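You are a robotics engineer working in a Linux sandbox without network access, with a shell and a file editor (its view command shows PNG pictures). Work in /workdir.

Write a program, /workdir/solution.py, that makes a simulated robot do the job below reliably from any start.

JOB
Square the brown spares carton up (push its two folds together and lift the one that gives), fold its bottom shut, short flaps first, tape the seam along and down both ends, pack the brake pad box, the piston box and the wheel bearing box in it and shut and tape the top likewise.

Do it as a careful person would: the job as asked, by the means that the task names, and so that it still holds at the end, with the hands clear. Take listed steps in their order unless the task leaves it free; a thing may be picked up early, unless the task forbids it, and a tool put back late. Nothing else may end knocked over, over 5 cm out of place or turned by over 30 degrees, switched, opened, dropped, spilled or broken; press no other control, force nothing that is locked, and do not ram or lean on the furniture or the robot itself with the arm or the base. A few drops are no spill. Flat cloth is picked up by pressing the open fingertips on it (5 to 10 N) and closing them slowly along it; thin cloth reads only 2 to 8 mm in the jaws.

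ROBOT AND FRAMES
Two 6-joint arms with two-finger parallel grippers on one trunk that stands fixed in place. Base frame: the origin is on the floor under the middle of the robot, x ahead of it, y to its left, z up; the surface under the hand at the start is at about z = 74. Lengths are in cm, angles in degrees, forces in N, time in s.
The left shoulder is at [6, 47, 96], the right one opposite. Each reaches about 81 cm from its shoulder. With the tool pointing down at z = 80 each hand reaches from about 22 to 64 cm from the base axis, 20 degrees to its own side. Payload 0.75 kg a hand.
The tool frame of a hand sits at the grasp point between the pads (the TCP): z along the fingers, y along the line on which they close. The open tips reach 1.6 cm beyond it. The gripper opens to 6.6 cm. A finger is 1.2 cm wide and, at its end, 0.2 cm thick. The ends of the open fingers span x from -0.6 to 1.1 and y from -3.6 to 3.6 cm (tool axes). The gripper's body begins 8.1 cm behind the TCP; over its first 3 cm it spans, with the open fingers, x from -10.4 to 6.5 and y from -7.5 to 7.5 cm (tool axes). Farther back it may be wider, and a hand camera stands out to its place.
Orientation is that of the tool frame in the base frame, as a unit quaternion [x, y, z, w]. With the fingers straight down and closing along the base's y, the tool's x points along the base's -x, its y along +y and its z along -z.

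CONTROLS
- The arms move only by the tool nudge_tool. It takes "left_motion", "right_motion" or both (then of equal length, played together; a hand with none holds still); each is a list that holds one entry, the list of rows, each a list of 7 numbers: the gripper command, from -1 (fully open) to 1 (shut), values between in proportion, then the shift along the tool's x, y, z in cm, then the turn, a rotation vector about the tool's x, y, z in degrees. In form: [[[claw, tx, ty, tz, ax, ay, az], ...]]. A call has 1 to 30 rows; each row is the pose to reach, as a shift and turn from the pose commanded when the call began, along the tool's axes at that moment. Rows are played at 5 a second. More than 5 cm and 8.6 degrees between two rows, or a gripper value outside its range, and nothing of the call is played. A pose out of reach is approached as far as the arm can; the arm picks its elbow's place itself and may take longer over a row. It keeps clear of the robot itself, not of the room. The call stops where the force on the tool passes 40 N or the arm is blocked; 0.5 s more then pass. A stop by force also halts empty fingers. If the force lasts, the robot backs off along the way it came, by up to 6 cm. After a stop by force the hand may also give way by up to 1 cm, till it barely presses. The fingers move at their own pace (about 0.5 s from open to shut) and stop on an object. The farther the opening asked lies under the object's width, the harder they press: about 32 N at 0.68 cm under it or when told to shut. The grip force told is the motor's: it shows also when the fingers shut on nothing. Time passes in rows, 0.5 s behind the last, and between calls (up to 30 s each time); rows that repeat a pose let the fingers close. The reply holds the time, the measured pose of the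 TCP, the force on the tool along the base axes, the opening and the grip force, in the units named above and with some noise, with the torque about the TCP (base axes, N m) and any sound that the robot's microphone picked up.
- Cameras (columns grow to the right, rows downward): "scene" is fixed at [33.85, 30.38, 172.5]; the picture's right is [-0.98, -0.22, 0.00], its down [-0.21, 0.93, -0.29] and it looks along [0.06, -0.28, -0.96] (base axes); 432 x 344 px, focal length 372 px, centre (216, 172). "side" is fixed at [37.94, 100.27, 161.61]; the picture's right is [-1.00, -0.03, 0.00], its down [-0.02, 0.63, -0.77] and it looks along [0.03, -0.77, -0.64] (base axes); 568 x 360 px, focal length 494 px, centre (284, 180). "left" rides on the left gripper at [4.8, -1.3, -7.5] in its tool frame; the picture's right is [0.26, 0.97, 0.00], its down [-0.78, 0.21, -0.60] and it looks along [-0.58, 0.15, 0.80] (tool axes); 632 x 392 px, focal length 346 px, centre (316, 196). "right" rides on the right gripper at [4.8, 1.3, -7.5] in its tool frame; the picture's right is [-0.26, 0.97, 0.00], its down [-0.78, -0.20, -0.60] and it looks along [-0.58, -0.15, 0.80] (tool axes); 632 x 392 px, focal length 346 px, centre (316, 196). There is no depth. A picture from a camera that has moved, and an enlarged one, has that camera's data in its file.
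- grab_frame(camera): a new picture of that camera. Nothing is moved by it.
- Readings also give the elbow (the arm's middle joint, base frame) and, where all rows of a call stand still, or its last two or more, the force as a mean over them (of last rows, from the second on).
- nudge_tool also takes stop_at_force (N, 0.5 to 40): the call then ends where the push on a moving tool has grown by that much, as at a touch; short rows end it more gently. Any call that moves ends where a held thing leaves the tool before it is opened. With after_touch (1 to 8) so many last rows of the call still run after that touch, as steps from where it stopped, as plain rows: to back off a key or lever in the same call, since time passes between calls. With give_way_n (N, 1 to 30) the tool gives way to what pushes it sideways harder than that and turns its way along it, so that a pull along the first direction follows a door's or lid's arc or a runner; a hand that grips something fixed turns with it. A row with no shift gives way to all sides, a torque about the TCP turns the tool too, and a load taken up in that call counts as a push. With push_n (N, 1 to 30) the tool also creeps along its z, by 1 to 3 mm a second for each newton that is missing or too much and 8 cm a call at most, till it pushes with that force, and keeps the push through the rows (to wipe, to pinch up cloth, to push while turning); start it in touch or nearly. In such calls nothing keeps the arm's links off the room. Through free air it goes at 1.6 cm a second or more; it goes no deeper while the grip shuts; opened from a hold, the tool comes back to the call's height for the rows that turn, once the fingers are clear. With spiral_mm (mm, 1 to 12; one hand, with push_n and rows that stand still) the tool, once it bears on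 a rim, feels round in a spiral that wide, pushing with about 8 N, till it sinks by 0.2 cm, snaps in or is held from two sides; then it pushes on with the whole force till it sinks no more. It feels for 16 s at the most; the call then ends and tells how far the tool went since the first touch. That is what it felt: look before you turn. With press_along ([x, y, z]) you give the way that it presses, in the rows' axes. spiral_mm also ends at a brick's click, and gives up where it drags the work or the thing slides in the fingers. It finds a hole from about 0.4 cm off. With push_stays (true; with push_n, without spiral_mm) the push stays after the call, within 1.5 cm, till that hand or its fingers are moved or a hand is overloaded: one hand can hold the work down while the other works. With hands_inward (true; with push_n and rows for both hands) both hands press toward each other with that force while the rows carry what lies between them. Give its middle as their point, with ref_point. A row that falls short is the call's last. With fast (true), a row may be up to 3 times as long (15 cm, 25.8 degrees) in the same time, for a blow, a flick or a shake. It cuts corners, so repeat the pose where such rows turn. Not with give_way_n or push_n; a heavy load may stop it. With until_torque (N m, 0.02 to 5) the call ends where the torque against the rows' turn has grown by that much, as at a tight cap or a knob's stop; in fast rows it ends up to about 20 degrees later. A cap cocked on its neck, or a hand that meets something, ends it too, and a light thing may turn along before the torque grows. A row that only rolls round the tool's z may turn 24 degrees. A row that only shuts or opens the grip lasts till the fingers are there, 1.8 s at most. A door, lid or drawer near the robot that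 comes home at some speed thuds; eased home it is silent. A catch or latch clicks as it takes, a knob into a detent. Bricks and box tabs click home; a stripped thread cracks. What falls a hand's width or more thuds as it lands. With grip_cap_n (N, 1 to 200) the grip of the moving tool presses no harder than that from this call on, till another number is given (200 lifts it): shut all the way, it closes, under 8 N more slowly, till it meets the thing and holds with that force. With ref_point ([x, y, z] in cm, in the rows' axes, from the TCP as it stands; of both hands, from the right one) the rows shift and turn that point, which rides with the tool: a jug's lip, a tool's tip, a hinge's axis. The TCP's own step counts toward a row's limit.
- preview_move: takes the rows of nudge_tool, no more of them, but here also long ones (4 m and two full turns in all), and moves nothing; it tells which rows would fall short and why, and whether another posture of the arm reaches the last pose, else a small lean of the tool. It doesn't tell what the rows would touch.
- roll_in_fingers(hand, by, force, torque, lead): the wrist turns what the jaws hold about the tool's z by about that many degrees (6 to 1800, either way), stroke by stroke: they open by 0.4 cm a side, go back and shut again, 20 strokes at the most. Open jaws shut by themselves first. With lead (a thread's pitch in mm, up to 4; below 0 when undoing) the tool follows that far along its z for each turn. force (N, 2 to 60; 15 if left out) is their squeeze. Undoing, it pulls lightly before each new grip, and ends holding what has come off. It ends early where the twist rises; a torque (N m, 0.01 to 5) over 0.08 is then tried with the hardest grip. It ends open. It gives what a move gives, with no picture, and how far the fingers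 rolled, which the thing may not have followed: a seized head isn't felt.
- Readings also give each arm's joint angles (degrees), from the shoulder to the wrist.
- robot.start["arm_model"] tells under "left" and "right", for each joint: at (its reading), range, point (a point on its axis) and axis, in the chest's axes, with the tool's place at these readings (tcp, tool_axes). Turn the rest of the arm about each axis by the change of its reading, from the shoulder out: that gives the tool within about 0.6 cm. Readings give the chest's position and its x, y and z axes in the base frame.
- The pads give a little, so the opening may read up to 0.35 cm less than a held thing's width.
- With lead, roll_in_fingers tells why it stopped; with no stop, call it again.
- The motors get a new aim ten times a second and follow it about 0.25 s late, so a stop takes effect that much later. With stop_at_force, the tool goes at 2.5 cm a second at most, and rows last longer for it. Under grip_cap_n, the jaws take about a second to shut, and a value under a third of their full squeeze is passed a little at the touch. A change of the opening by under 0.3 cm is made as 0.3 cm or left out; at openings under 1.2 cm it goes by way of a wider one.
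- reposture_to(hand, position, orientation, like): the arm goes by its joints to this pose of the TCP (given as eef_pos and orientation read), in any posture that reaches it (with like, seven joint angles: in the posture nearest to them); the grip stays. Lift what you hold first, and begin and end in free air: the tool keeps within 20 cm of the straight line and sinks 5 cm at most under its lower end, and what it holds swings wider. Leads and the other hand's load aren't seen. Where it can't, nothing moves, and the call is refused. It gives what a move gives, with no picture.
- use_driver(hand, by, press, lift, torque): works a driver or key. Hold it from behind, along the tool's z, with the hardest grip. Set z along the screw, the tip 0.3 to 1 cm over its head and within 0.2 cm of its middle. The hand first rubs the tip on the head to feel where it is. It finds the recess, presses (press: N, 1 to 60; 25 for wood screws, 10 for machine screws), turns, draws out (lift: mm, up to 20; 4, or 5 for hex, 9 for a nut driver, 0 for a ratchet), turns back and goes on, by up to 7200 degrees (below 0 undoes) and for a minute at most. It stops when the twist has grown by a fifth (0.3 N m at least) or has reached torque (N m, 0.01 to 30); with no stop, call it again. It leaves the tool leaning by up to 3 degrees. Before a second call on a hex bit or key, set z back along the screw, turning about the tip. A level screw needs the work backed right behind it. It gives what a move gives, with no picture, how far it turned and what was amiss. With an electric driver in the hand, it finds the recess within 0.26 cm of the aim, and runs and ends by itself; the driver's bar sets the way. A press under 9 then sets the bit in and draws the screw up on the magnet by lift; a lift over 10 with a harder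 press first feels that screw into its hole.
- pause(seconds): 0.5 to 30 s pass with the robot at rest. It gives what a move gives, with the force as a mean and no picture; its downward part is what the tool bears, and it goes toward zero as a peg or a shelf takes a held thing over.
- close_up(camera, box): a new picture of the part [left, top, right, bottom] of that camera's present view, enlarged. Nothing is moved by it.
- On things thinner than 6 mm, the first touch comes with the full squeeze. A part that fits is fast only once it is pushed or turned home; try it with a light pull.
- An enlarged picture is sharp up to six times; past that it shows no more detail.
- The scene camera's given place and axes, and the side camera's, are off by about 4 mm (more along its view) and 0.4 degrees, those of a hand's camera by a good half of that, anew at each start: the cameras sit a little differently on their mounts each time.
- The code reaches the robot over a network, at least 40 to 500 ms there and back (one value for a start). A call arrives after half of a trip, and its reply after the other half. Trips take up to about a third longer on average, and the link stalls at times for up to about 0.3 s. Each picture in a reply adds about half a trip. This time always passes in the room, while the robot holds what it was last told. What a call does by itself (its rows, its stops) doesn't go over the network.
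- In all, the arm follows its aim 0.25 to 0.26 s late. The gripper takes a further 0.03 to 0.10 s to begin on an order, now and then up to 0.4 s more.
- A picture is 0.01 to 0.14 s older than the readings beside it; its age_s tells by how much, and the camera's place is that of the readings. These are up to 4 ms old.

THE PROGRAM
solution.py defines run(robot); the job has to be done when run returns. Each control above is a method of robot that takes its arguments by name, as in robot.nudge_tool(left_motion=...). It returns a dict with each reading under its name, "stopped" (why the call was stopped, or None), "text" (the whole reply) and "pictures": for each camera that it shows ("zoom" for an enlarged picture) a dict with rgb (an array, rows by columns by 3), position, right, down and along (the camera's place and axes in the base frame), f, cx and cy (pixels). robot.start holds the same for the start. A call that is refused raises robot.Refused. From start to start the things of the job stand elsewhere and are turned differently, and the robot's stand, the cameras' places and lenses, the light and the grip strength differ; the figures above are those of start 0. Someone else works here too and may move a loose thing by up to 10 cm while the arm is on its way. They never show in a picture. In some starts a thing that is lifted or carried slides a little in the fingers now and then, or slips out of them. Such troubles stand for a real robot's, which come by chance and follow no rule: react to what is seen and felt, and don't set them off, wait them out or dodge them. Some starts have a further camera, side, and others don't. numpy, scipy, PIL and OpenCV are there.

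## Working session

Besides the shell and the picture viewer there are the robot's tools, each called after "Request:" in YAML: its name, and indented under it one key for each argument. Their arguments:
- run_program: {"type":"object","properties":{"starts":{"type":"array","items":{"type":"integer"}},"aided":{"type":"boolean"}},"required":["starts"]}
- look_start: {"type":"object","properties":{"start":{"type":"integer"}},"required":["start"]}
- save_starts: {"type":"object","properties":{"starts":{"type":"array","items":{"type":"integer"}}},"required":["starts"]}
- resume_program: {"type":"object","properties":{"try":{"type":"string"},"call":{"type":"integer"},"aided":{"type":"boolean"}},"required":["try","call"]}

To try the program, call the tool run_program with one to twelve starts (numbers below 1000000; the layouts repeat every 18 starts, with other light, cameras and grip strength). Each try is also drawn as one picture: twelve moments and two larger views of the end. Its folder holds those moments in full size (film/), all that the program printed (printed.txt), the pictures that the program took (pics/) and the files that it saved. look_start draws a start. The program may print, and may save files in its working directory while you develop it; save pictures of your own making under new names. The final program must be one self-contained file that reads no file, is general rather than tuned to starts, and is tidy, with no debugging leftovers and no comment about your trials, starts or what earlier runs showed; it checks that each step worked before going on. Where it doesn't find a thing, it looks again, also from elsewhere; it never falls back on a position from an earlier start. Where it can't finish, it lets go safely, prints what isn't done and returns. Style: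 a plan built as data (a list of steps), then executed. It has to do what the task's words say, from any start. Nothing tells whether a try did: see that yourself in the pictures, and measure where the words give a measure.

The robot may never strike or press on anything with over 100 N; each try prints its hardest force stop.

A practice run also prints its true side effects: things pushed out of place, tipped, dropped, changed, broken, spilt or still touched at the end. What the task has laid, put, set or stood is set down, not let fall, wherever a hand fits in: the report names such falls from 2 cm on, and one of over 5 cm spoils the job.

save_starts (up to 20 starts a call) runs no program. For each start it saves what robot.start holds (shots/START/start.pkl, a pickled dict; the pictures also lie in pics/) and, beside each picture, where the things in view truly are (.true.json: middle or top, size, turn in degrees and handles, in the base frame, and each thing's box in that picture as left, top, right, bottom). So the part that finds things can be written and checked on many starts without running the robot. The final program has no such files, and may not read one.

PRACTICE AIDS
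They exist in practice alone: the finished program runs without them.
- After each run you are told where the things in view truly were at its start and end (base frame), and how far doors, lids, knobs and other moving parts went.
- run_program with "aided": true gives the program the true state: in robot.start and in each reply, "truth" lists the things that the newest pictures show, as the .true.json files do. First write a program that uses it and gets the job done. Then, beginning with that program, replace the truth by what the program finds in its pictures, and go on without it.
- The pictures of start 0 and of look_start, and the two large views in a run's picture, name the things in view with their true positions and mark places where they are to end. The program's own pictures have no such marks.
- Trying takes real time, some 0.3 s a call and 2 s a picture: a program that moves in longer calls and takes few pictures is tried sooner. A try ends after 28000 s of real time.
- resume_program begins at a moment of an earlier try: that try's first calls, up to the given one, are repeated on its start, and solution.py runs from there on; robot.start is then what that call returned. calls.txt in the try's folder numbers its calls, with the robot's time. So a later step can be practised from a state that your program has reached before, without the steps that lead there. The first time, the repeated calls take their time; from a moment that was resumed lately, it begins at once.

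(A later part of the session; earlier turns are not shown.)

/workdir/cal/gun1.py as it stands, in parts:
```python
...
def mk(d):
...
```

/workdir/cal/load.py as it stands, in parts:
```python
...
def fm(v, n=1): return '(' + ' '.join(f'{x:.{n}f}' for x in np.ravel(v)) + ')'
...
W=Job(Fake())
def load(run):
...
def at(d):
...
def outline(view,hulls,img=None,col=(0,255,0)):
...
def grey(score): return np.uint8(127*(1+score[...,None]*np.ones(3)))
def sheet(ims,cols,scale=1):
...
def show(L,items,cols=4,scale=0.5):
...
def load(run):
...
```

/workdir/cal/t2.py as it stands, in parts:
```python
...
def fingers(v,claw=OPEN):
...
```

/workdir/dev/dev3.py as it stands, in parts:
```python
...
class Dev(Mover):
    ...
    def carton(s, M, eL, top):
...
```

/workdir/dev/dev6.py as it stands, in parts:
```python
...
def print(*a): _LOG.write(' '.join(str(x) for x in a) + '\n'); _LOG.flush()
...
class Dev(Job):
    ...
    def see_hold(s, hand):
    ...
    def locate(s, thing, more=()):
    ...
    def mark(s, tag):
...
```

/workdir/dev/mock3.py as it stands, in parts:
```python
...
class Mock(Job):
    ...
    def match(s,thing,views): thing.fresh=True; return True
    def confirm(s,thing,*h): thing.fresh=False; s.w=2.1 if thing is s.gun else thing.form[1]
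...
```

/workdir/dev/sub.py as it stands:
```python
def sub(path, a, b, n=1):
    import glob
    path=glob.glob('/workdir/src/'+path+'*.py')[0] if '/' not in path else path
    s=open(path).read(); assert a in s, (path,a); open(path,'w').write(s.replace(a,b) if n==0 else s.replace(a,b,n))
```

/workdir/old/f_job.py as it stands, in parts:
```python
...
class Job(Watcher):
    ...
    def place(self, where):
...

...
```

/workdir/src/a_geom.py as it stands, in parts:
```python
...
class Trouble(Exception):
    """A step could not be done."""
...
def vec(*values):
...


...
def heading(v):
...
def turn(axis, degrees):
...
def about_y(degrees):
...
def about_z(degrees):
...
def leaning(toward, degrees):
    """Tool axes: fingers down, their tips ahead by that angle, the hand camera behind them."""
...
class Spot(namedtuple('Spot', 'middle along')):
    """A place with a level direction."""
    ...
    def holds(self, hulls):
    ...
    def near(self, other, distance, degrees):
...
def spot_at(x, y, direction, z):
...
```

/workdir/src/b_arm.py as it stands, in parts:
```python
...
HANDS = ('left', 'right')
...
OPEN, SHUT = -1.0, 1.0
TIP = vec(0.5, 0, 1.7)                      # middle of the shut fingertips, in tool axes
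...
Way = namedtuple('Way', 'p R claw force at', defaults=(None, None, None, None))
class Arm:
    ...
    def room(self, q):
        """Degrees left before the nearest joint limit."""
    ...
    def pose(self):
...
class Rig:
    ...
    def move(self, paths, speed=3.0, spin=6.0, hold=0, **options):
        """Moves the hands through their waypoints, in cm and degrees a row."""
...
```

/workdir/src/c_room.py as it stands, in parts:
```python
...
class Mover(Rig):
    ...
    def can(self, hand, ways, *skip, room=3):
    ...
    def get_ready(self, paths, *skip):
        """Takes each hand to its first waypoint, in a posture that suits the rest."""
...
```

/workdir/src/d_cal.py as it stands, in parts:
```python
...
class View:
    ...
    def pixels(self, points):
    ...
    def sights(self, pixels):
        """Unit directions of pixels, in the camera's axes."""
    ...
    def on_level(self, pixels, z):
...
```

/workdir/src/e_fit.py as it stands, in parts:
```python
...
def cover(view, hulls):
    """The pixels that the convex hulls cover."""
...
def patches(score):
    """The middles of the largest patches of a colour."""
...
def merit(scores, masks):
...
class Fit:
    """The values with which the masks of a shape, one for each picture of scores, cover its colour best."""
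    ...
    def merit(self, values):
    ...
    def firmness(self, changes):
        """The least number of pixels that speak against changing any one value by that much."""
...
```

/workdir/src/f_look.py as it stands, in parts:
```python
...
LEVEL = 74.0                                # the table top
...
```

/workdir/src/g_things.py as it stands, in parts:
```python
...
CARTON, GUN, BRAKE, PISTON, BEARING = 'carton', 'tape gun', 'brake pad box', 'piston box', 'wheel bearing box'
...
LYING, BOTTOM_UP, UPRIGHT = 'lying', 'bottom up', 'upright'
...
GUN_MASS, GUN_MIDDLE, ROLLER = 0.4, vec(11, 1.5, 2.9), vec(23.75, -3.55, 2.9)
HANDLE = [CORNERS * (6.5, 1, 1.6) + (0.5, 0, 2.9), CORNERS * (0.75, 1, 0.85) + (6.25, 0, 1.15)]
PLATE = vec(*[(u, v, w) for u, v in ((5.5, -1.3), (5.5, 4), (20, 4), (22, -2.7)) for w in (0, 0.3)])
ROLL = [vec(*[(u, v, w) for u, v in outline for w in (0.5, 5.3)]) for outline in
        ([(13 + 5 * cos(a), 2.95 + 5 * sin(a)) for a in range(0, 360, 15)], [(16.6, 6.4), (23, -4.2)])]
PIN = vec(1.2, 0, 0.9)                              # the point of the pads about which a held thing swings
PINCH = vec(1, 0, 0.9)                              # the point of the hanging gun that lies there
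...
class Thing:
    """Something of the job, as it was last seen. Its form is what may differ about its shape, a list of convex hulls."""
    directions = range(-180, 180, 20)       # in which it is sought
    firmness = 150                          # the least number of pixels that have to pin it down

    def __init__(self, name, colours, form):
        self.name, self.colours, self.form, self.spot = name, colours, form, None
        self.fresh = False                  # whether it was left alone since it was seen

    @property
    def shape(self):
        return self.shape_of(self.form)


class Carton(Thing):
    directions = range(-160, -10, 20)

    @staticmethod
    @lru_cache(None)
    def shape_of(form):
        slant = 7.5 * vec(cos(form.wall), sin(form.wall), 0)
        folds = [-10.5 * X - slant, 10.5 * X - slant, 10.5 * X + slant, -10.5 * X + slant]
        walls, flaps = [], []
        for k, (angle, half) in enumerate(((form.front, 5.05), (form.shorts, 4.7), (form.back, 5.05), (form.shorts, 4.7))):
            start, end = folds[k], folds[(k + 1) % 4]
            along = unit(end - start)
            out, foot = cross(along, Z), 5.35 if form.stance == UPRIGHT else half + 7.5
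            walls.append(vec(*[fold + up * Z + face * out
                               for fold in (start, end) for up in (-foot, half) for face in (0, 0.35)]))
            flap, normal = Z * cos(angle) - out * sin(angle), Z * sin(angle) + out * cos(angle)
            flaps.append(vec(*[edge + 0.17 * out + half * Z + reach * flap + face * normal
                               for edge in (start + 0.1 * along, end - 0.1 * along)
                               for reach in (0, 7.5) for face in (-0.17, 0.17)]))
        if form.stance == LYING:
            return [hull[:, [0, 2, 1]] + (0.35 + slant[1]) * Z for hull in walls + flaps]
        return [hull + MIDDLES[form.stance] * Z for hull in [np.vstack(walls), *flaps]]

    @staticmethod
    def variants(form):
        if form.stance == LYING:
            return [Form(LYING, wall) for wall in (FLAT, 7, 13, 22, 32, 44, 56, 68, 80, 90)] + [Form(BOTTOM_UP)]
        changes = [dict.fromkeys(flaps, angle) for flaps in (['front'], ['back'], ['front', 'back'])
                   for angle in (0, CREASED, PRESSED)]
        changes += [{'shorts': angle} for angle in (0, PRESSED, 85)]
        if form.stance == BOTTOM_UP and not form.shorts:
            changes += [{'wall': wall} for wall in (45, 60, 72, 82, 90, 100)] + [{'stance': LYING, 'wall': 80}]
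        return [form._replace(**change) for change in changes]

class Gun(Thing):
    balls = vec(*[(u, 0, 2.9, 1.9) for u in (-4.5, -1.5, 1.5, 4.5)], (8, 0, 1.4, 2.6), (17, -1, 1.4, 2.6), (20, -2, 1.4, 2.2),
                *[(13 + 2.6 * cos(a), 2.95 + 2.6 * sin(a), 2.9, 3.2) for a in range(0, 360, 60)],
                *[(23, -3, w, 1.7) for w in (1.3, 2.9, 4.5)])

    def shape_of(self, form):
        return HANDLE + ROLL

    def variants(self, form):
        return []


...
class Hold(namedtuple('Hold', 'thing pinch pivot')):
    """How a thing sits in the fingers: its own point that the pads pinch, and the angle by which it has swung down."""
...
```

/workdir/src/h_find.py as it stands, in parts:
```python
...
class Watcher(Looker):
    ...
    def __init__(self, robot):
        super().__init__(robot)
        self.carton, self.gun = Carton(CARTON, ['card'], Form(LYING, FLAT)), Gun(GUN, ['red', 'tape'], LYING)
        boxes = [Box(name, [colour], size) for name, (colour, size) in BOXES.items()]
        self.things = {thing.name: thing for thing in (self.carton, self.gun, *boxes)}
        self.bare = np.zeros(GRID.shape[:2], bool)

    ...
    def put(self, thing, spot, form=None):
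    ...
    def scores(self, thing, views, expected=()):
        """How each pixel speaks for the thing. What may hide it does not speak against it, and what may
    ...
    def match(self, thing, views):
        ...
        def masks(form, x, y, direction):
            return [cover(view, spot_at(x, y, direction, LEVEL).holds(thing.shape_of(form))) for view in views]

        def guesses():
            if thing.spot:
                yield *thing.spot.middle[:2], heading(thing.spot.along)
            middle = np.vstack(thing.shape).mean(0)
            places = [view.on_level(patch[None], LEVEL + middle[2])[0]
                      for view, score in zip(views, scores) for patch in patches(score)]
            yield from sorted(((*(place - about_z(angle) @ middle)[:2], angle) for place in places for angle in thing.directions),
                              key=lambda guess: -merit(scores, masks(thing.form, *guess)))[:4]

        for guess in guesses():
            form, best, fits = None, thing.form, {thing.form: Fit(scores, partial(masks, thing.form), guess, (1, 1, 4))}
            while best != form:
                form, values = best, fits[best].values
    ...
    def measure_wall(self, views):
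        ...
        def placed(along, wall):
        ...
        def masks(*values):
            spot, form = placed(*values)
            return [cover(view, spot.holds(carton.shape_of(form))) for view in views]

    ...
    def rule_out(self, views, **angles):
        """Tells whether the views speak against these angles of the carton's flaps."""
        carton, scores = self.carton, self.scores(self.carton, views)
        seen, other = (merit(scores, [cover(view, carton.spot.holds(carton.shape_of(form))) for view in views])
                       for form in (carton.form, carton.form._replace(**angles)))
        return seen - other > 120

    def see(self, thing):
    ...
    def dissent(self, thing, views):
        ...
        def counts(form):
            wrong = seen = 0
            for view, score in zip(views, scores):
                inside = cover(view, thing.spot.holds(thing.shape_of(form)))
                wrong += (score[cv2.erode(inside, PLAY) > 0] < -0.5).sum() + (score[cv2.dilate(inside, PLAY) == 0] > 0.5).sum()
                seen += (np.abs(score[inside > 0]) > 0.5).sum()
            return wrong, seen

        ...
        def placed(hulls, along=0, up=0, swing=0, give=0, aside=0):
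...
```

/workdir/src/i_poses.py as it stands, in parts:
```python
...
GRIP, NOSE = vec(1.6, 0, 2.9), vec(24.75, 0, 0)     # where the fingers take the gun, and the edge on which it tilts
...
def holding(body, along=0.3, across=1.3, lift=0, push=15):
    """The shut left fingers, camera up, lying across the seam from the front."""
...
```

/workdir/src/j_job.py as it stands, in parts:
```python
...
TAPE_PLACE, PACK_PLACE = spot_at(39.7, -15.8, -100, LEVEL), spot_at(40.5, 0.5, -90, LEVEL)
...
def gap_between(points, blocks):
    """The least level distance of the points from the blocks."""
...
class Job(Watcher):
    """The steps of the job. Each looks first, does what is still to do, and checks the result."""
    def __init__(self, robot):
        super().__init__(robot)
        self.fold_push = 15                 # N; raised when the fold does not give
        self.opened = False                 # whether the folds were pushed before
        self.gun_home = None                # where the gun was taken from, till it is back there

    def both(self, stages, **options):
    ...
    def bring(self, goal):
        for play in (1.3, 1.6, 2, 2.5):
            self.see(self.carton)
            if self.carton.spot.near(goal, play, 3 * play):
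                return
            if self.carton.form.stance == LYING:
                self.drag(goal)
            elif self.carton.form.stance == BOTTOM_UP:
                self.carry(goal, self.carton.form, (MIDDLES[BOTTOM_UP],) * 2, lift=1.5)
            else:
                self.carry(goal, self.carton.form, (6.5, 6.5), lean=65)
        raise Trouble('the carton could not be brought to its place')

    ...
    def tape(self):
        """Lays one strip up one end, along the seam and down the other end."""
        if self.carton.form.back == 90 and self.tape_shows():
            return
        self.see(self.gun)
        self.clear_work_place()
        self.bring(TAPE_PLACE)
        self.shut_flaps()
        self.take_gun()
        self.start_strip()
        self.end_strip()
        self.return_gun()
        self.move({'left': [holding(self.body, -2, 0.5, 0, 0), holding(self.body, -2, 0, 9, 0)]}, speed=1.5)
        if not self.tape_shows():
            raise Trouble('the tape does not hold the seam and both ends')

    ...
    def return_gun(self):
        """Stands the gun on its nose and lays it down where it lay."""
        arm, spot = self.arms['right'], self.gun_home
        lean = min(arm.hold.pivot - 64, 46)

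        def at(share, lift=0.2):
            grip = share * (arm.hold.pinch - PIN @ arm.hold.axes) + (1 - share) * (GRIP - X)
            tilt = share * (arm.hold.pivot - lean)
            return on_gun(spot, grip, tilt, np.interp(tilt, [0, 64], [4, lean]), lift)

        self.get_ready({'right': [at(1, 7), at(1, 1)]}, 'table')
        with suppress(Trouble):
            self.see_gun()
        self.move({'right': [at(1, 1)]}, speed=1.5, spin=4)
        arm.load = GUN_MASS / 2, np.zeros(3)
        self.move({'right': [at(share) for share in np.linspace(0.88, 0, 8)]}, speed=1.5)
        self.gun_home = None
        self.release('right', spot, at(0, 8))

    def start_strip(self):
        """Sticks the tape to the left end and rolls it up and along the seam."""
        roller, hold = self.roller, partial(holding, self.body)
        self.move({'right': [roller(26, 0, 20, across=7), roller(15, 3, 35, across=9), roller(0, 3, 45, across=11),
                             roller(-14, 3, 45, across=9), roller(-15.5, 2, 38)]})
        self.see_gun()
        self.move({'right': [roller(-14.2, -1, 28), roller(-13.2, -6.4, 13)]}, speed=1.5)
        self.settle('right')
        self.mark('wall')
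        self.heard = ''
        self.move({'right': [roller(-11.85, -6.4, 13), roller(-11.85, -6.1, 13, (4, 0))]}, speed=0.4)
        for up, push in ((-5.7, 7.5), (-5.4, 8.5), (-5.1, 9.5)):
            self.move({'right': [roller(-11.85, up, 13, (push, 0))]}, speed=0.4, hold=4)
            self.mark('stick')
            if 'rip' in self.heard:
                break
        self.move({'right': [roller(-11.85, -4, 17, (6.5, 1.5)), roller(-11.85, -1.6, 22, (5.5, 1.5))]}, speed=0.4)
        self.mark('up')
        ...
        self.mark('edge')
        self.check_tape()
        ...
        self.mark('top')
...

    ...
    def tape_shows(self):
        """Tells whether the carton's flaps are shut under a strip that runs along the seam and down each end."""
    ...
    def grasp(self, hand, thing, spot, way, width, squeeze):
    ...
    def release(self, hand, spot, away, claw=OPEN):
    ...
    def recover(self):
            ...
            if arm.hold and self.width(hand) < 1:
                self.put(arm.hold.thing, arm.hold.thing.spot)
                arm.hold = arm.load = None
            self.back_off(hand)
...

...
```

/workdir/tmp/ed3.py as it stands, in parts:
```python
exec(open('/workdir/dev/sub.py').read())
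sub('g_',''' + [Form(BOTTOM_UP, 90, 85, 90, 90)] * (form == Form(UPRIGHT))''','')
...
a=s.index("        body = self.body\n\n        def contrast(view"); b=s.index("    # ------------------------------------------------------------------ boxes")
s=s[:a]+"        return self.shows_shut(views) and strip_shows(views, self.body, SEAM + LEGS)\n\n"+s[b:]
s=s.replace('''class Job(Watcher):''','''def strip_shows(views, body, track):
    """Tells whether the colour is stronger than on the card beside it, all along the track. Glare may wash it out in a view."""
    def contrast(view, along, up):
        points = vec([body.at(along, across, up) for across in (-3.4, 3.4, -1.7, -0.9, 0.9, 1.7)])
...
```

```bash
cd /workdir && cat > tmp/ed4.py <<'EOF'
exec(open('/workdir/dev/sub.py').read())
sub('g_','''PIN = vec(1.2, 0, 0.9) ''','''HUB = vec(13, 2.95, 2.9)
PLATE_DOWN, PLATE_UP, ON_ROLL, ON_BACK = (0, 0), (180, 0), (-90, -21), (90, -7)     # how it may rest: its roll and pitch
PIN = vec(1.2, 0, 0.9) ''')
sub('g_','''        return self.shape_of(self.form)

''','''        return self.shape_of(self.form)

    def mask(self, view, spot, form):
        """The pixels in which its colours would show."""
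        return cover(view, spot.holds(self.shape_of(form)))

''')
sub('g_','''    def shape_of(self, form):
        return HANDLE + ROLL

    def variants(self, form):
        return []
''','''    @staticmethod
    @lru_cache(None)
    def resting(form):
        """The gun's origin and axes, in the axes of the spot at which it rests in that way."""
        axes = about_y(form[1]) @ turn(X, form[0])
        return -2.9 * axes[:, 2] * (1, 1, 0) - (np.vstack([*HANDLE, *ROLL, PLATE]) @ axes[2]).min() * Z, axes

    def rested(self, points, form):
        origin, axes = self.resting(form)
        return origin + points @ axes.T

    def shape_of(self, form):
        return [self.rested(hull, form) for hull in HANDLE + ROLL]

    def variants(self, form):
        return [PLATE_DOWN, PLATE_UP, ON_ROLL, ON_BACK]

    def mask(self, view, spot, form):
        plate, = spot.holds([self.rested(PLATE, form)])
        hides = (view.place - plate[0]) @ (plate[1] - plate[0]) < 0
        return np.uint8(super().mask(view, spot, form) > cover(view, [plate] * int(hides)))
''')
sub('h_',"Gun(GUN, ['red', 'tape'], LYING)","Gun(GUN, ['red', 'tape'], PLATE_DOWN)")
sub('h_',"return [cover(view, spot_at(x, y, direction, LEVEL).holds(thing.shape_of(form))) for view in views]","return [thing.mask(view, spot_at(x, y, direction, LEVEL), form) for view in views]")
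sub('h_','''            spot, form = placed(*values)
            return [cover(view, spot.holds(carton.shape_of(form))) for view in views]''','''            return [carton.mask(view, *placed(*values)) for view in views]''')
sub('h_',"merit(scores, [cover(view, carton.spot.holds(carton.shape_of(form))) for view in views])","merit(scores, [carton.mask(view, carton.spot, form) for view in views])")
sub('h_',"inside = cover(view, thing.spot.holds(thing.shape_of(form)))","inside = thing.mask(view, thing.spot, form)")
sub('j_','''        if self.carton.form.back == 90 and self.tape_shows():
            return
        self.see(self.gun)''','''        if self.gun_home:
            self.fetch_gun()
        if self.carton.form.back == 90 and self.tape_shows():
            return
        self.see(self.gun)''')
sub('j_','''    def start_strip(self):''','''    def fetch_gun(self):
        """Brings the gun back to its place after it has slipped from the fingers."""
        gun = self.gun
        self.see(self.carton)
        for _ in range(5):
            self.locate(gun)
            if gun.form == PLATE_DOWN and gun.spot.near(self.gun_home, 2.5, 12):
                return
            if not (self.lift_gun() if gun.form in (PLATE_DOWN, PLATE_UP) else self.tip_gun()):
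                self.bring(PACK_PLACE)
        raise Trouble('the tape gun could not be brought back')

    def tip_gun(self):
        """Pushes the gun over from its edge, onto its plate if there is room. Tells whether there was a way."""
        gun, spot = self.gun, self.gun.spot
        hub, upward = spot.at(*gun.rested(HUB, gun.form)), spot.axes @ gun.resting(gun.form)[1][:, 2]
        others = [block for name in (CARTON, 'leaflet', 'platform') for block in self.blocks[name]]
        for toward in sorted((-upward, upward), key=lambda way: gap_between([hub + 11 * way], others) < 1):
            for hand, lean, direction in product(reversed(HANDS), (0, 30), range(0, 360, 45)):
                ways = [Way(hub + far * toward + up * Z, leaning(about_z(direction) @ toward, lean), SHUT, at=TIP)
                        for far, up in ((-5, 8), (-5, 3.8), (3, 3.8), (3, 9))]
                if self.can(hand, ways, GUN):
                    self.get_ready({hand: ways}, GUN)
                    self.move({hand: ways[1:]}, speed=1)
                    self.put(gun, Spot(spot.middle + 3 * toward, spot.along), PLATE_UP if toward @ upward > 0 else PLATE_DOWN)
                    return True
        return False

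    def lift_gun(self):
        """Lifts the lying gun and lays it down at its place. One that lies plate up is taken with the hand turned
        round, so that it swings through in the fingers. Tells whether there was a way."""
        gun, spot, arm = self.gun, self.gun.spot, self.arms['right']
        grip, turned = spot.at(*gun.rested(GRIP, gun.form) + 0.2 * Z), gun.form == PLATE_UP
        for first, last, ahead in product((4, 25, -20, 40), (10, 25, 0), (8, 0)):
            low, high = (leaning(spot.along, lean) @ about_z(180 * turned) for lean in (first, last))
            ways = [Way(grip - 7 * low[:, 2], low, OPEN), Way(grip, low), Way(grip + ahead * spot.along + 27 * Z, high)]
            if self.can('right', ways, GUN):
                self.get_ready({'right': ways}, GUN)
                self.confirm(gun, 'right')
                self.grasp('right', gun, spot, ways[1], 2.1, 200)
                arm.load = GUN_MASS / 2, np.zeros(3)
                self.move({'right': ways[2:]}, speed=1.5)
                gun.form, arm.hold = PLATE_DOWN, Hold(gun, PINCH, 119 - last if turned else 61 + last)
                self.mark('lifted')
                self.return_gun()
                return True
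        return False

    def start_strip(self):''')
sub('j_','''        self.gun_home = None
        self.release('right', spot, at(0, 8))''','''        self.release('right', spot, at(0, 8))''')
sub('j_','''        self.return_gun()
        self.move({'left': [holding(self.body, -2, 0.5, 0, 0), holding(self.body, -2, 0, 9, 0)]}, speed=1.5)
''','''        self.return_gun()
        self.move({'left': [holding(self.body, -2, 0.5, 0, 0), holding(self.body, -2, 0, 9, 0)]}, speed=1.5)
        self.fetch_gun()
''')
sub('j_','''        """Brings the gun back to its place after it has slipped from the fingers."""
        gun = self.gun
        self.see(self.carton)
        for _ in range(5):
            self.locate(gun)
            if gun.form == PLATE_DOWN and gun.spot.near(self.gun_home, 2.5, 12):
                return
''','''        """Checks that the gun lies in its place, and brings it back there if it has slipped from the fingers."""
        gun = self.gun
        for _ in range(5):
            self.locate(gun)
            if gun.form == PLATE_DOWN and gun.spot.near(self.gun_home, 3, 15):
                self.gun_home = None
                return
''')
sub('j_','''        if self.gun_home:
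            self.fetch_gun()
''','''        self.see(self.carton)
        if self.gun_home:
            self.fetch_gun()
''')
sub('j_','''                self.put(arm.hold.thing, arm.hold.thing.spot)
''','''                thing = arm.hold.thing
                self.put(thing, Spot(vec(*arm.pose[0][:2], LEVEL), thing.spot.along))
''')
EOF
python3 tmp/ed4.py; cat > tmp/g1.py <<'EOF'
exec(open('/workdir/cal/load.py').read())
L=load('138_start100')
for ns in ([119],[120],[121,122,123,124,125]):
    at(L[ns[0]]); W.gun.form=PLATE_DOWN; views=[L[n]['view'] for n in ns]
    class J(Job):
        def convinces(s,t,form,fits): ok=Job.convinces(s,t,form,fits); print('  ',form,fm(fits[form].values),round(fits[form].misfit,3),round(fits[form].firmness((.6,.6,4))),{k:round(f.best) for k,f in fits.items()}); return ok
    W.__class__=J; t=time.time(); print(ns,W.match(W.gun,views),W.gun.form,round(time.time()-t,1),L[ns[0]]['truth'][GUN]['handles'],L[ns[0]]['truth'][GUN]['centre'],L[ns[0]]['truth'][GUN]['yaw'])
    if ns==[120]: ims=[]
    if len(ns)==1: g=W.gun; v=views[0]; m=g.mask(v,g.spot,g.form); im=v.rgb.copy(); cv2.drawContours(im,cv2.findContours(m,cv2.RETR_LIST,cv2.CHAIN_APPROX_NONE)[0],-1,(0,255,0),1); globals().setdefault('IM',[]).append(im)
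sheet(IM,2,1.2)
EOF
python3 tmp/g1.py
```

```text
   (180, 0) (36.6 -56.4 36.4) 0.241 43 {(0, 0): -1201, (90, -7): -991, (-90, -21): -497, (180, 0): 1032}
   (180, 0) (56.2 -40.6 -85.6) 0.098 255 {(0, 0): 742, (-90, -21): 1721, (90, -7): 1653, (180, 0): 2934}
[119] True (180, 0) 0.4 [[54.4, -40.5, 76.1]] [54.4, -50.0, 76.8] -79.0
   (180, 0) (34.2 -73.0 38.9) 0.321 18 {(0, 0): -2871, (180, 0): -1782, (90, -7): -2885, (-90, -21): -3819}
   (180, 0) (54.3 -40.0 -78.0) 0.084 201 {(0, 0): 30, (-90, -21): 1089, (90, -7): -803, (180, 0): 2785}
[120] True (180, 0) 0.3 [[54.3, -40.4, 76.1]] [54.3, -49.9, 76.7] -80.0
   (-90, -21) (60.6 -78.3 141.0) 0.02 0 {(0, 0): -3273, (180, 0): -1203, (90, -7): -3138, (-90, -21): 0}
   (-90, -21) (62.1 -62.1 144.9) 0.241 156 {(0, 0): -887, (180, 0): -2082, (-90, -21): 62, (90, -7): -5290}
   (-90, -21) (62.1 -62.1 -214.9) 0.242 155 {(0, 0): -1746, (-90, -21): 68, (180, 0): -2561, (90, -7): -2123}
   (-90, -21) (52.6 -54.9 -64.4) 0.327 -82 {(0, 0): -2597, (90, -7): -3116, (180, 0): -1210, (-90, -21): -927}
   (-90, -21) (62.0 -62.2 144.8) 0.241 183 {(0, 0): -1739, (-90, -21): 71, (180, 0): -2579, (90, -7): -1787}
[121, 122, 123, 124, 125] False (0, 0) 3.3 [[54.5, -40.4, 76.1]] [54.4, -49.8, 76.7] -80.0
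```

View /workdir/tmp/a.png

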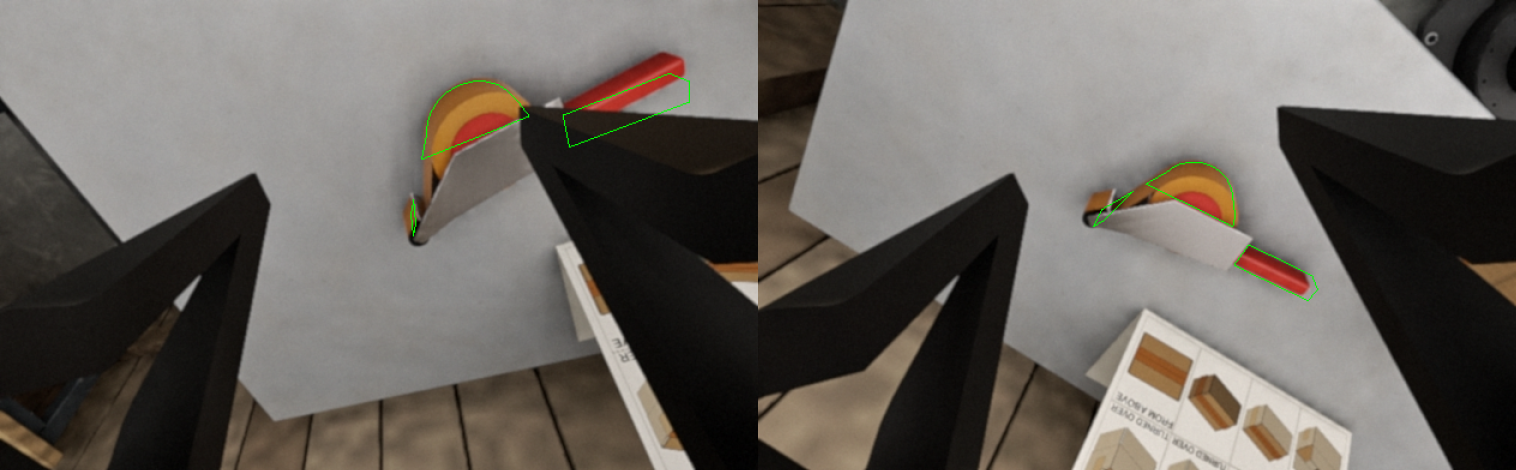

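```bash
cd /workdir && cat > tmp/g2.py <<'EOF'
exec(open('/workdir/cal/load.py').read())
L=load('138_start100'); IM=[]; g=W.gun
sp=spot_at(54.4+.1,-40.4+.3,-79.5,74); form=(180,-3)
for n in (119,120,121,125):
    v=at(L[n]); sc=W.scores(g,[v])[0]; c=np.int32(v.pixels(sp.at(9,0,2))); 
    def crop(im): 
        im=cv2.copyMakeBorder(im,130,130,130,130,cv2.BORDER_CONSTANT); return cv2.resize(im[c[1]+130-75:c[1]+130+75,c[0]:c[0]+260],None,fx=2.8,fy=2.8,interpolation=cv2.INTER_CUBIC)
    im=outline(v,sp.holds([g.rested(PLATE,form)]),col=(0,0,255)); im=outline(v,sp.holds(g.shape_of(form)),im)
    IM+=[crop(im),crop(grey(sc))]
sheet(IM[:6],2,1)
EOF
python3 tmp/g2.py
```

```text
(no output)
```

View /workdir/tmp/a.png

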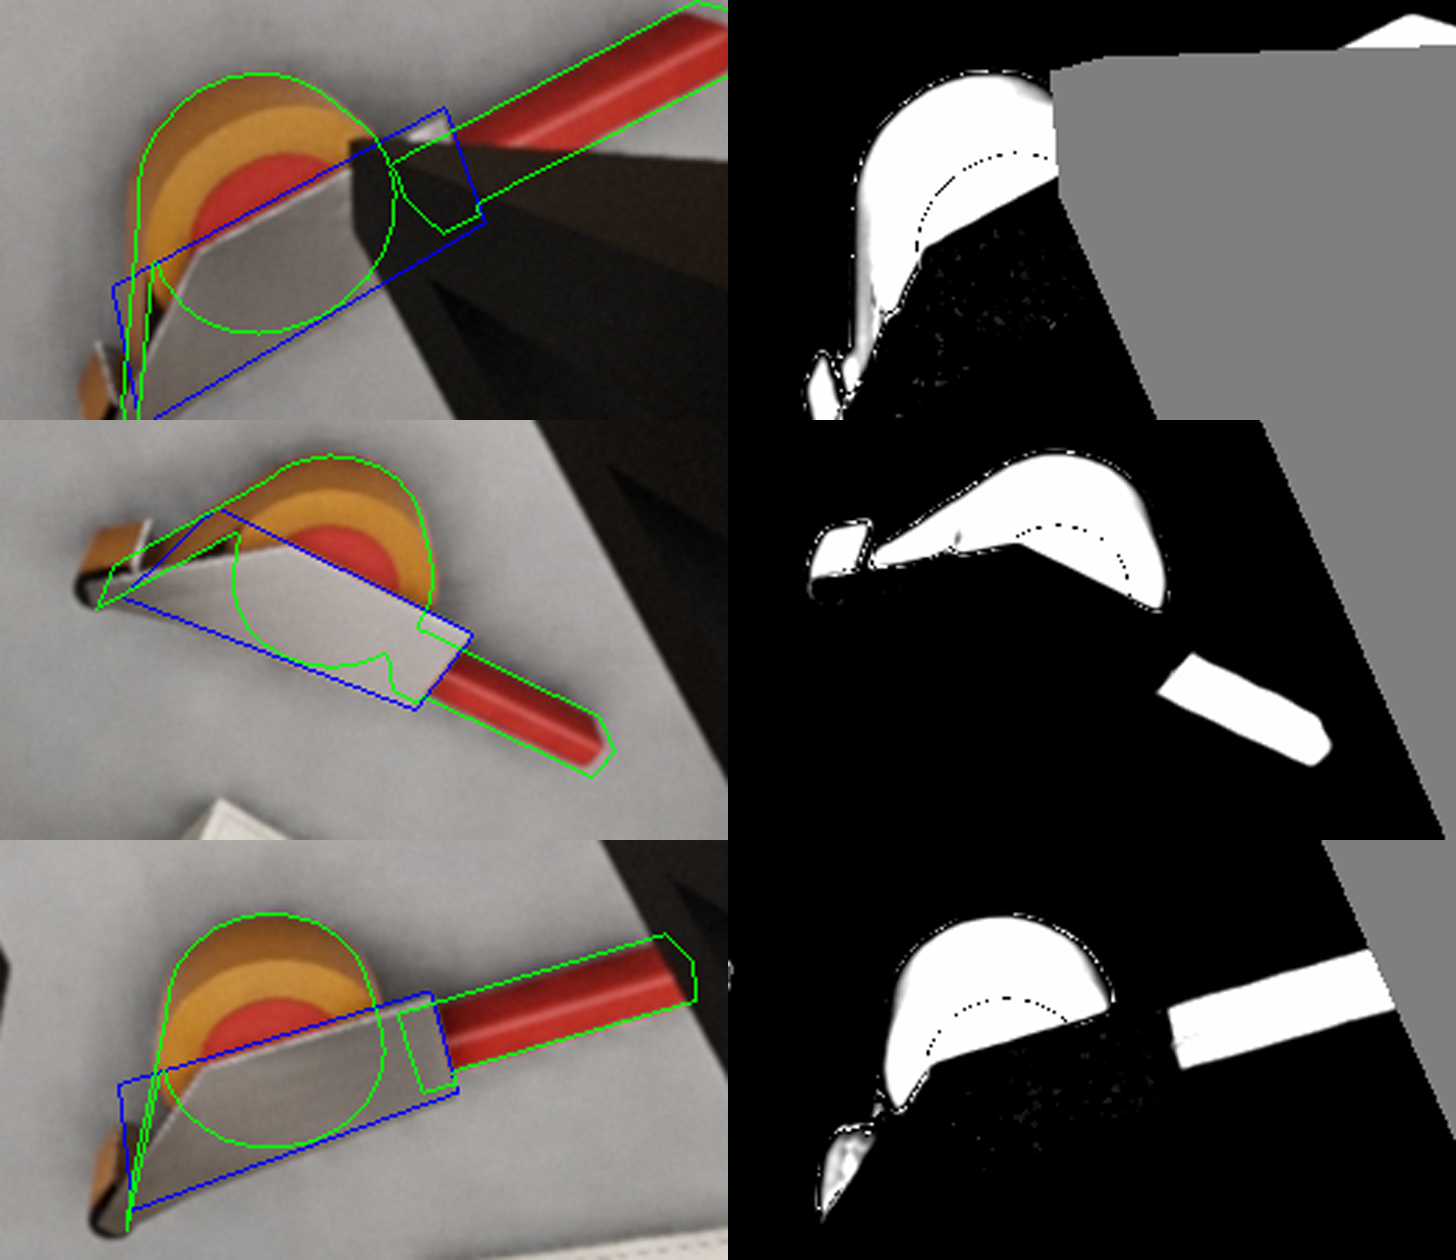

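```bash
cd /workdir && cat > tmp/g3.py <<'EOF'
exec(open('/workdir/cal/load.py').read())
L=load('138_start100'); g=W.gun
sp=spot_at(54.4+.1,-40.4+.3,-79.5,74); form=(180,-3); o,A=g.resting(form); O=sp.at(*o); A=sp.axes@A
for n,row,pts in ((119,0,[(200,252),(352,178),(140,375)]),(120,1,[(288,548),(468,638),(418,706),(92,580),(95,597)]),(121,2,[(203,1072),(430,1000),(455,1088),(100,1220),(115,1230)])):
    v=L[n]['view']; c=np.int32(v.pixels(sp.at(9,0,2)))
    for x,y in pts:
        px=vec((x+.5)/2.8-.5+c[0]-130,(y-420*row+.5)/2.8-.5+c[1]-75); d=v.sights(px[None])[0]@v.axes.T
        t=(O-v.place)@A[:,2]/(d@A[:,2]); print(n,fm((v.place+t*d-O)@A),end=' ')
    print()
EOF
python3 tmp/g3.py; cat cal/gun4.py | head -30; cat cal/reg.py | head -30
```

```text
119 (16.1 3.6 0.0) 119 (9.6 3.3 0.0) 119 (20.8 -0.3 -0.0) 
120 (16.0 3.9 -0.0) 120 (5.6 3.8 -0.0) 120 (5.5 -1.0 0.0) 120 (23.9 -2.5 -0.0) 120 (23.4 -3.4 -0.0) 
121 (16.1 3.5 0.0) 121 (5.6 3.7 -0.0) 121 (5.6 -1.1 -0.0) 121 (23.7 -2.8 -0.0) 121 (23.3 -3.6 0.0) 
__name__='x'; exec(open('/workdir/cal/gun1.py').read())
import re
ax0=leaning(X,0).T; p0=Hold(None,0,ax0).pivot
def axes(piv): return about_y(piv-p0)@ax0
OFF={}
for r in {d['run'] for d in S}:
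    src='115_start11' if r.startswith('117') else r
    e=np.array(re.findall(r'ok carton.*? err\((\S+) (\S+) ',open(f'/workdir/runs/{src}/log.txt').read()),float); OFF[r]=np.r_[np.median(e,0),0]
PIN=vec(1.2,0,0.9)
def truth_hold(d):
    H,piv=true_hold(d); H=H+d['view']['tool'][1].T@OFF[d['run']]; A=axes(piv); return Hold(W.gun,H-A@vec(0,0,2.9),A)
def pin(h): return (PIN-h.origin)@h.axes
def hold_at(g,piv): A=axes(piv); return Hold(W.gun,PIN-A@g,A)
class PFit(Fit):
    def __init__(s,scores,masks,guess,steps,cost): s.cost=cost; super().__init__(scores,masks,guess,steps)
    def merit(s,v): return super().merit(v)-s.cost(v)
def fit(d,g0,k,fill,kg=0,shadow=2/3):
    v,h=mk(d); p,R=v.tool
    def placed(hulls,x=0,z=0,piv=h.pivot,give=0):
        hh=hold_at(g0+(x,0,z),piv); return [p+hh.points(hull)@(R@turn(X,give)).T for hull in hulls]
    def masks(*values):
        plate,handle,roll=(cover(v,placed(hulls,*values)) for hulls in ([PLATE],HANDLE,ROLL))
        return [np.uint8(handle>plate),np.uint8(roll>plate|handle)]
    red=np.minimum(likeness(v,['red']),np.clip((v.tints[2]-0.2)*20,-1,1)); red[int(len(red)*shadow):]=0
    tape=W.scores(W.gun,[v],placed(ROLL),['tape'])[0]
    if fill==1: tape=filled(tape)
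    if fill==2: tape[(tape<0)&(v.tints[2]>1.1)]=0
    if fill==3: tape=likeness(v,['tape']); tape[(tape<0)&(v.tints[2]>1.1)]=0
    f=max((PFit([red,tape],masks,(0,0,h.pivot+s,0),(.3,.3,3,1),lambda q:k*(q[0]**2+q[1]**2)+kg*q[3]**2) for s in (0,-9,9)),key=lambda f:f.best)
    return hold_at(g0+(f.values[0],0,f.values[1]),f.values[2]),f
# regression of fits on logged views: old misfit (log) against new
exec(open('/workdir/cal/load.py').read())
import os,re
for run in sys.argv[1:]:
    L=load(run); log=open(f'/workdir/runs/{run}/log.txt').read(); out=[]
    names={n[:6]:n for n in W.things}; last=0
    for m in re.finditer(r'v(\d+) (ok |NO |confirm )(.{6}) (.*)',log):
        n=int(m[1]); d=L[n]; name=names[m[3]]; t=W.things[name]
        if m[2]=='confirm ':
            at(d); vs=[L[k]['view'] for k in (n-1,n) if k in L and L[k]['tag']=='confirm' and abs(L[k]['t']-d['t'])<3]; r=[]
            W.snap=lambda h: vs[h]; W.judge=lambda th,w,s: r.append((w,s)); W.confirm(t,*range(len(vs))); a,b=map(int,m[4].split()[0].split('/'))
            out.append(('conf',name,a/(0.08*b+100),r[0][0]/(0.08*r[0][1]+100),n)); continue
        vs=[]; k=n
        while k in L and L[k]['tag'] in ('locate','survey','end_views') and (k==n or L[k+1]['t']-L[k]['t']<9) and len(vs)<(5 if d['tag']=='survey' else 4 if L[k]['tag']=='end_views' else 2 if name==CARTON else 1): vs.append(L[k]['view']); k-=1
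        at(d); nums=re.findall(r'\(([^)]*)\)',m[4].split('err')[0].split('mis')[0]); pose=[float(x) for x in nums[-1].split()]
        form=t.form._replace(**dict(zip(Form._fields[1:],map(int,nums[0].split())))) if name==CARTON else t.form
        f=Fit(W.scores(t,vs),lambda x,y,a:[cover(v,spot_at(x,y,a,LEVEL).holds(t.shape_of(form))) for v in vs],pose,(.3,.3,1))
        out.append(('fit',name,float(re.search(r'mis (\S+)',m[4])[1]),f.misfit,n,np.abs(f.values-pose)@(1,1,.2)))
    for kind in ('conf','fit'):
        o=[x for x in out if x[0]==kind and (kind=='fit' or x[2]<1)]
        if o: a=np.array([x[2:4] for x in o]); w=max(o,key=lambda x:x[3]); print(run,kind,len(o),'mean old/new',a.mean(0).round(3),'max',a.max(0).round(3),w[1][:6],w[4],*(['moved',round(max(x[5] for x in o),2)] if kind=='fit' else []),flush=True)
```

```bash
cd /workdir && cat > tmp/ed5.py <<'EOF'
exec(open('/workdir/dev/sub.py').read())
sub('g_',"((5.5, -1.3), (5.5, 4), (20, 4), (22, -2.7))","((5.5, -1.2), (5.5, 3.8), (16.2, 3.8), (24, -2.8), (23.4, -3.6))")
sub('g_',"(0, 0), (180, 0), (-90, -21), (90, -7) ","(0, 0), (180, -3), (-90, -21), (90, -7)")
sub('g_','''    def mask(self, view, spot, form):
        """The pixels''','''    @property
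    def likely(self):
        """The forms in which it is sought."""
        return [self.form]

    def mask(self, view, spot, form):
        """The pixels''')
sub('g_','''class Gun(Thing):
''','''class Gun(Thing):
    likely = [PLATE_DOWN, PLATE_UP, ON_ROLL, ON_BACK]
''')
sub('g_',"        return [PLATE_DOWN, PLATE_UP, ON_ROLL, ON_BACK]\n","        return self.likely\n")
sub('h_','''                yield *thing.spot.middle[:2], heading(thing.spot.along)
            middle = np.vstack(thing.shape).mean(0)
            places = [view.on_level(patch[None], LEVEL + middle[2])[0]
                      for view, score in zip(views, scores) for patch in patches(score)]
            yield from sorted(((*(place - about_z(angle) @ middle)[:2], angle) for place in places for angle in thing.directions),
                              key=lambda guess: -merit(scores, masks(thing.form, *guess)))[:4]

        for guess in guesses():
            form, best, fits = None, thing.form, {thing.form: Fit(scores, partial(masks, thing.form), guess, (1, 1, 4))}
''','''                yield thing.form, *thing.spot.middle[:2], heading(thing.spot.along)
            spots = [(view, patch) for view, score in zip(views, scores) for patch in patches(score)]
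            middles = {form: np.vstack(thing.shape_of(form)).mean(0) for form in thing.likely}
            yield from sorted(((form, *(view.on_level(patch[None], LEVEL + middle[2])[0] - about_z(angle) @ middle)[:2], angle)
                               for (form, middle), (view, patch), angle in product(middles.items(), spots, thing.directions)),
                              key=lambda guess: -merit(scores, masks(*guess)))[:3 + len(middles)]

        for best, *guess in guesses():
            form, fits = None, {best: Fit(scores, partial(masks, best), guess, (1, 1, 4))}
''')
EOF
python3 tmp/ed5.py; python3 tmp/g1.py; cat > cal/gun5.py <<'EOF'
# regression: logged gun holds and gun fits with the present code
exec(open('/workdir/cal/load.py').read())
import re
for run in sys.argv[1:]:
    L=load(run); log=open(f'/workdir/runs/{run}/log.txt').read(); o=[]; q=[]
    for m in re.finditer(r'v(\d+) hold tape g \((.*?)\) mis (\S+)',log):
        d=L[int(m[1])]; v=at(d); a=W.arms['right']; W.gun.form=PLATE_DOWN; a.hold=Hold(W.gun,d['hold'].pinch,d['hold'].pivot); W.snap=lambda h:v; W.width=lambda h:2
        try: W.see_hold('right')
        except Trouble: pass
        o.append([*(W.last_fit.values-np.array(m[2].split(),float))[:3],W.last_fit.misfit-float(m[3])])
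    for m in re.finditer(r'v(\d+) ok tape g +\((.*?)\).*?mis (\S+)',log):
        d=L[int(m[1])]
        if d['tag']!='locate': continue
        v=at(d); W.gun.form=PLATE_DOWN; ok=W.match(W.gun,[v]); q.append((ok,W.gun.form,fm(vec(*W.gun.spot.middle[:2],heading(W.gun.spot.along))-np.array(m[2].split(),float))))
    print(run,len(o),'max change',np.abs(o).max(0),q)
EOF
python3 cal/gun5.py 138_start110 138_start111 138_start112 120_start45 120_start47 120_start38
```

```text
   (180, -3) (36.7 -56.7 37.2) 0.283 46 {(0, 0): -1201, (90, -7): -991, (-90, -21): -520, (180, -3): 1097}
   (180, -3) (43.3 -40.4 49.4) 0.112 73 {(180, -3): -92, (0, 0): 0, (-90, -21): 0, (90, -7): 0}
   (180, -3) (43.2 -39.7 46.9) 0.111 114 {(180, -3): -91, (0, 0): 0, (-90, -21): 0, (90, -7): 0}
   (180, -3) (54.7 -40.3 -79.8) 0.027 483 {(0, 0): 742, (-90, -21): 1920, (90, -7): 1653, (180, -3): 3520}
[119] True (180, -3) 0.5 [[54.4, -40.5, 76.1]] [54.4, -50.0, 76.8] -79.0
   (180, -3) (34.5 -98.9 100.2) 1.0 0 {(0, 0): -2871, (180, -3): 0, (90, -7): -2886, (-90, -21): -3789}
   (180, -3) (52.6 -54.4 112.3) 0.166 135 {(90, -7): 3, (180, -3): 1498, (-90, -21): -63, (0, 0): 254}
   (180, -3) (54.6 -40.1 -79.7) 0.029 403 {(0, 0): 30, (-90, -21): 1024, (90, -7): -803, (180, -3): 3313}
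[120] True (180, -3) 0.4 [[54.3, -40.4, 76.1]] [54.3, -49.9, 76.7] -80.0
   (-90, -21) (60.6 -78.3 141.0) 0.019 0 {(0, 0): -3273, (180, -3): -1247, (90, -7): -3120, (-90, -21): 0}
   (180, -3) (55.1 -39.9 -81.6) 0.034 577 {(180, -3): 6853, (-90, -21): 441, (90, -7): -576, (0, 0): -244}
[121, 122, 123, 124, 125] True (180, -3) 1.7 [[54.5, -40.4, 76.1]] [54.4, -49.8, 76.7] -80.0
138_start110 9 max change [0.13 0.04 0.7  0.  ] [(True, (0, 0), '(-0.0 -0.0 0.0)')]
138_start111 8 max change [0.22 0.08 0.56 0.01] [(True, (0, 0), '(-0.0 -0.0 -0.0)')]
138_start112 8 max change [0.36 0.12 0.89 0.01] [(True, (0, 0), '(0.0 -0.0 -0.0)')]
120_start45 9 max change [0.14 0.12 0.5  0.01] [(True, (0, 0), '(0.0 -0.0 -0.0)'), (True, (0, 0), '(-0.0 0.0 0.0)')]
120_start47 14 max change [0.3  0.08 0.6  0.01] [(True, (0, 0), '(0.0 0.0 -0.0)'), (True, (0, 0), '(-0.0 -0.0 0.0)')]
120_start38 10 max change [0.14 0.04 0.28 0.  ] [(True, (0, 0), '(0.0 -0.0 -0.0)')]
```

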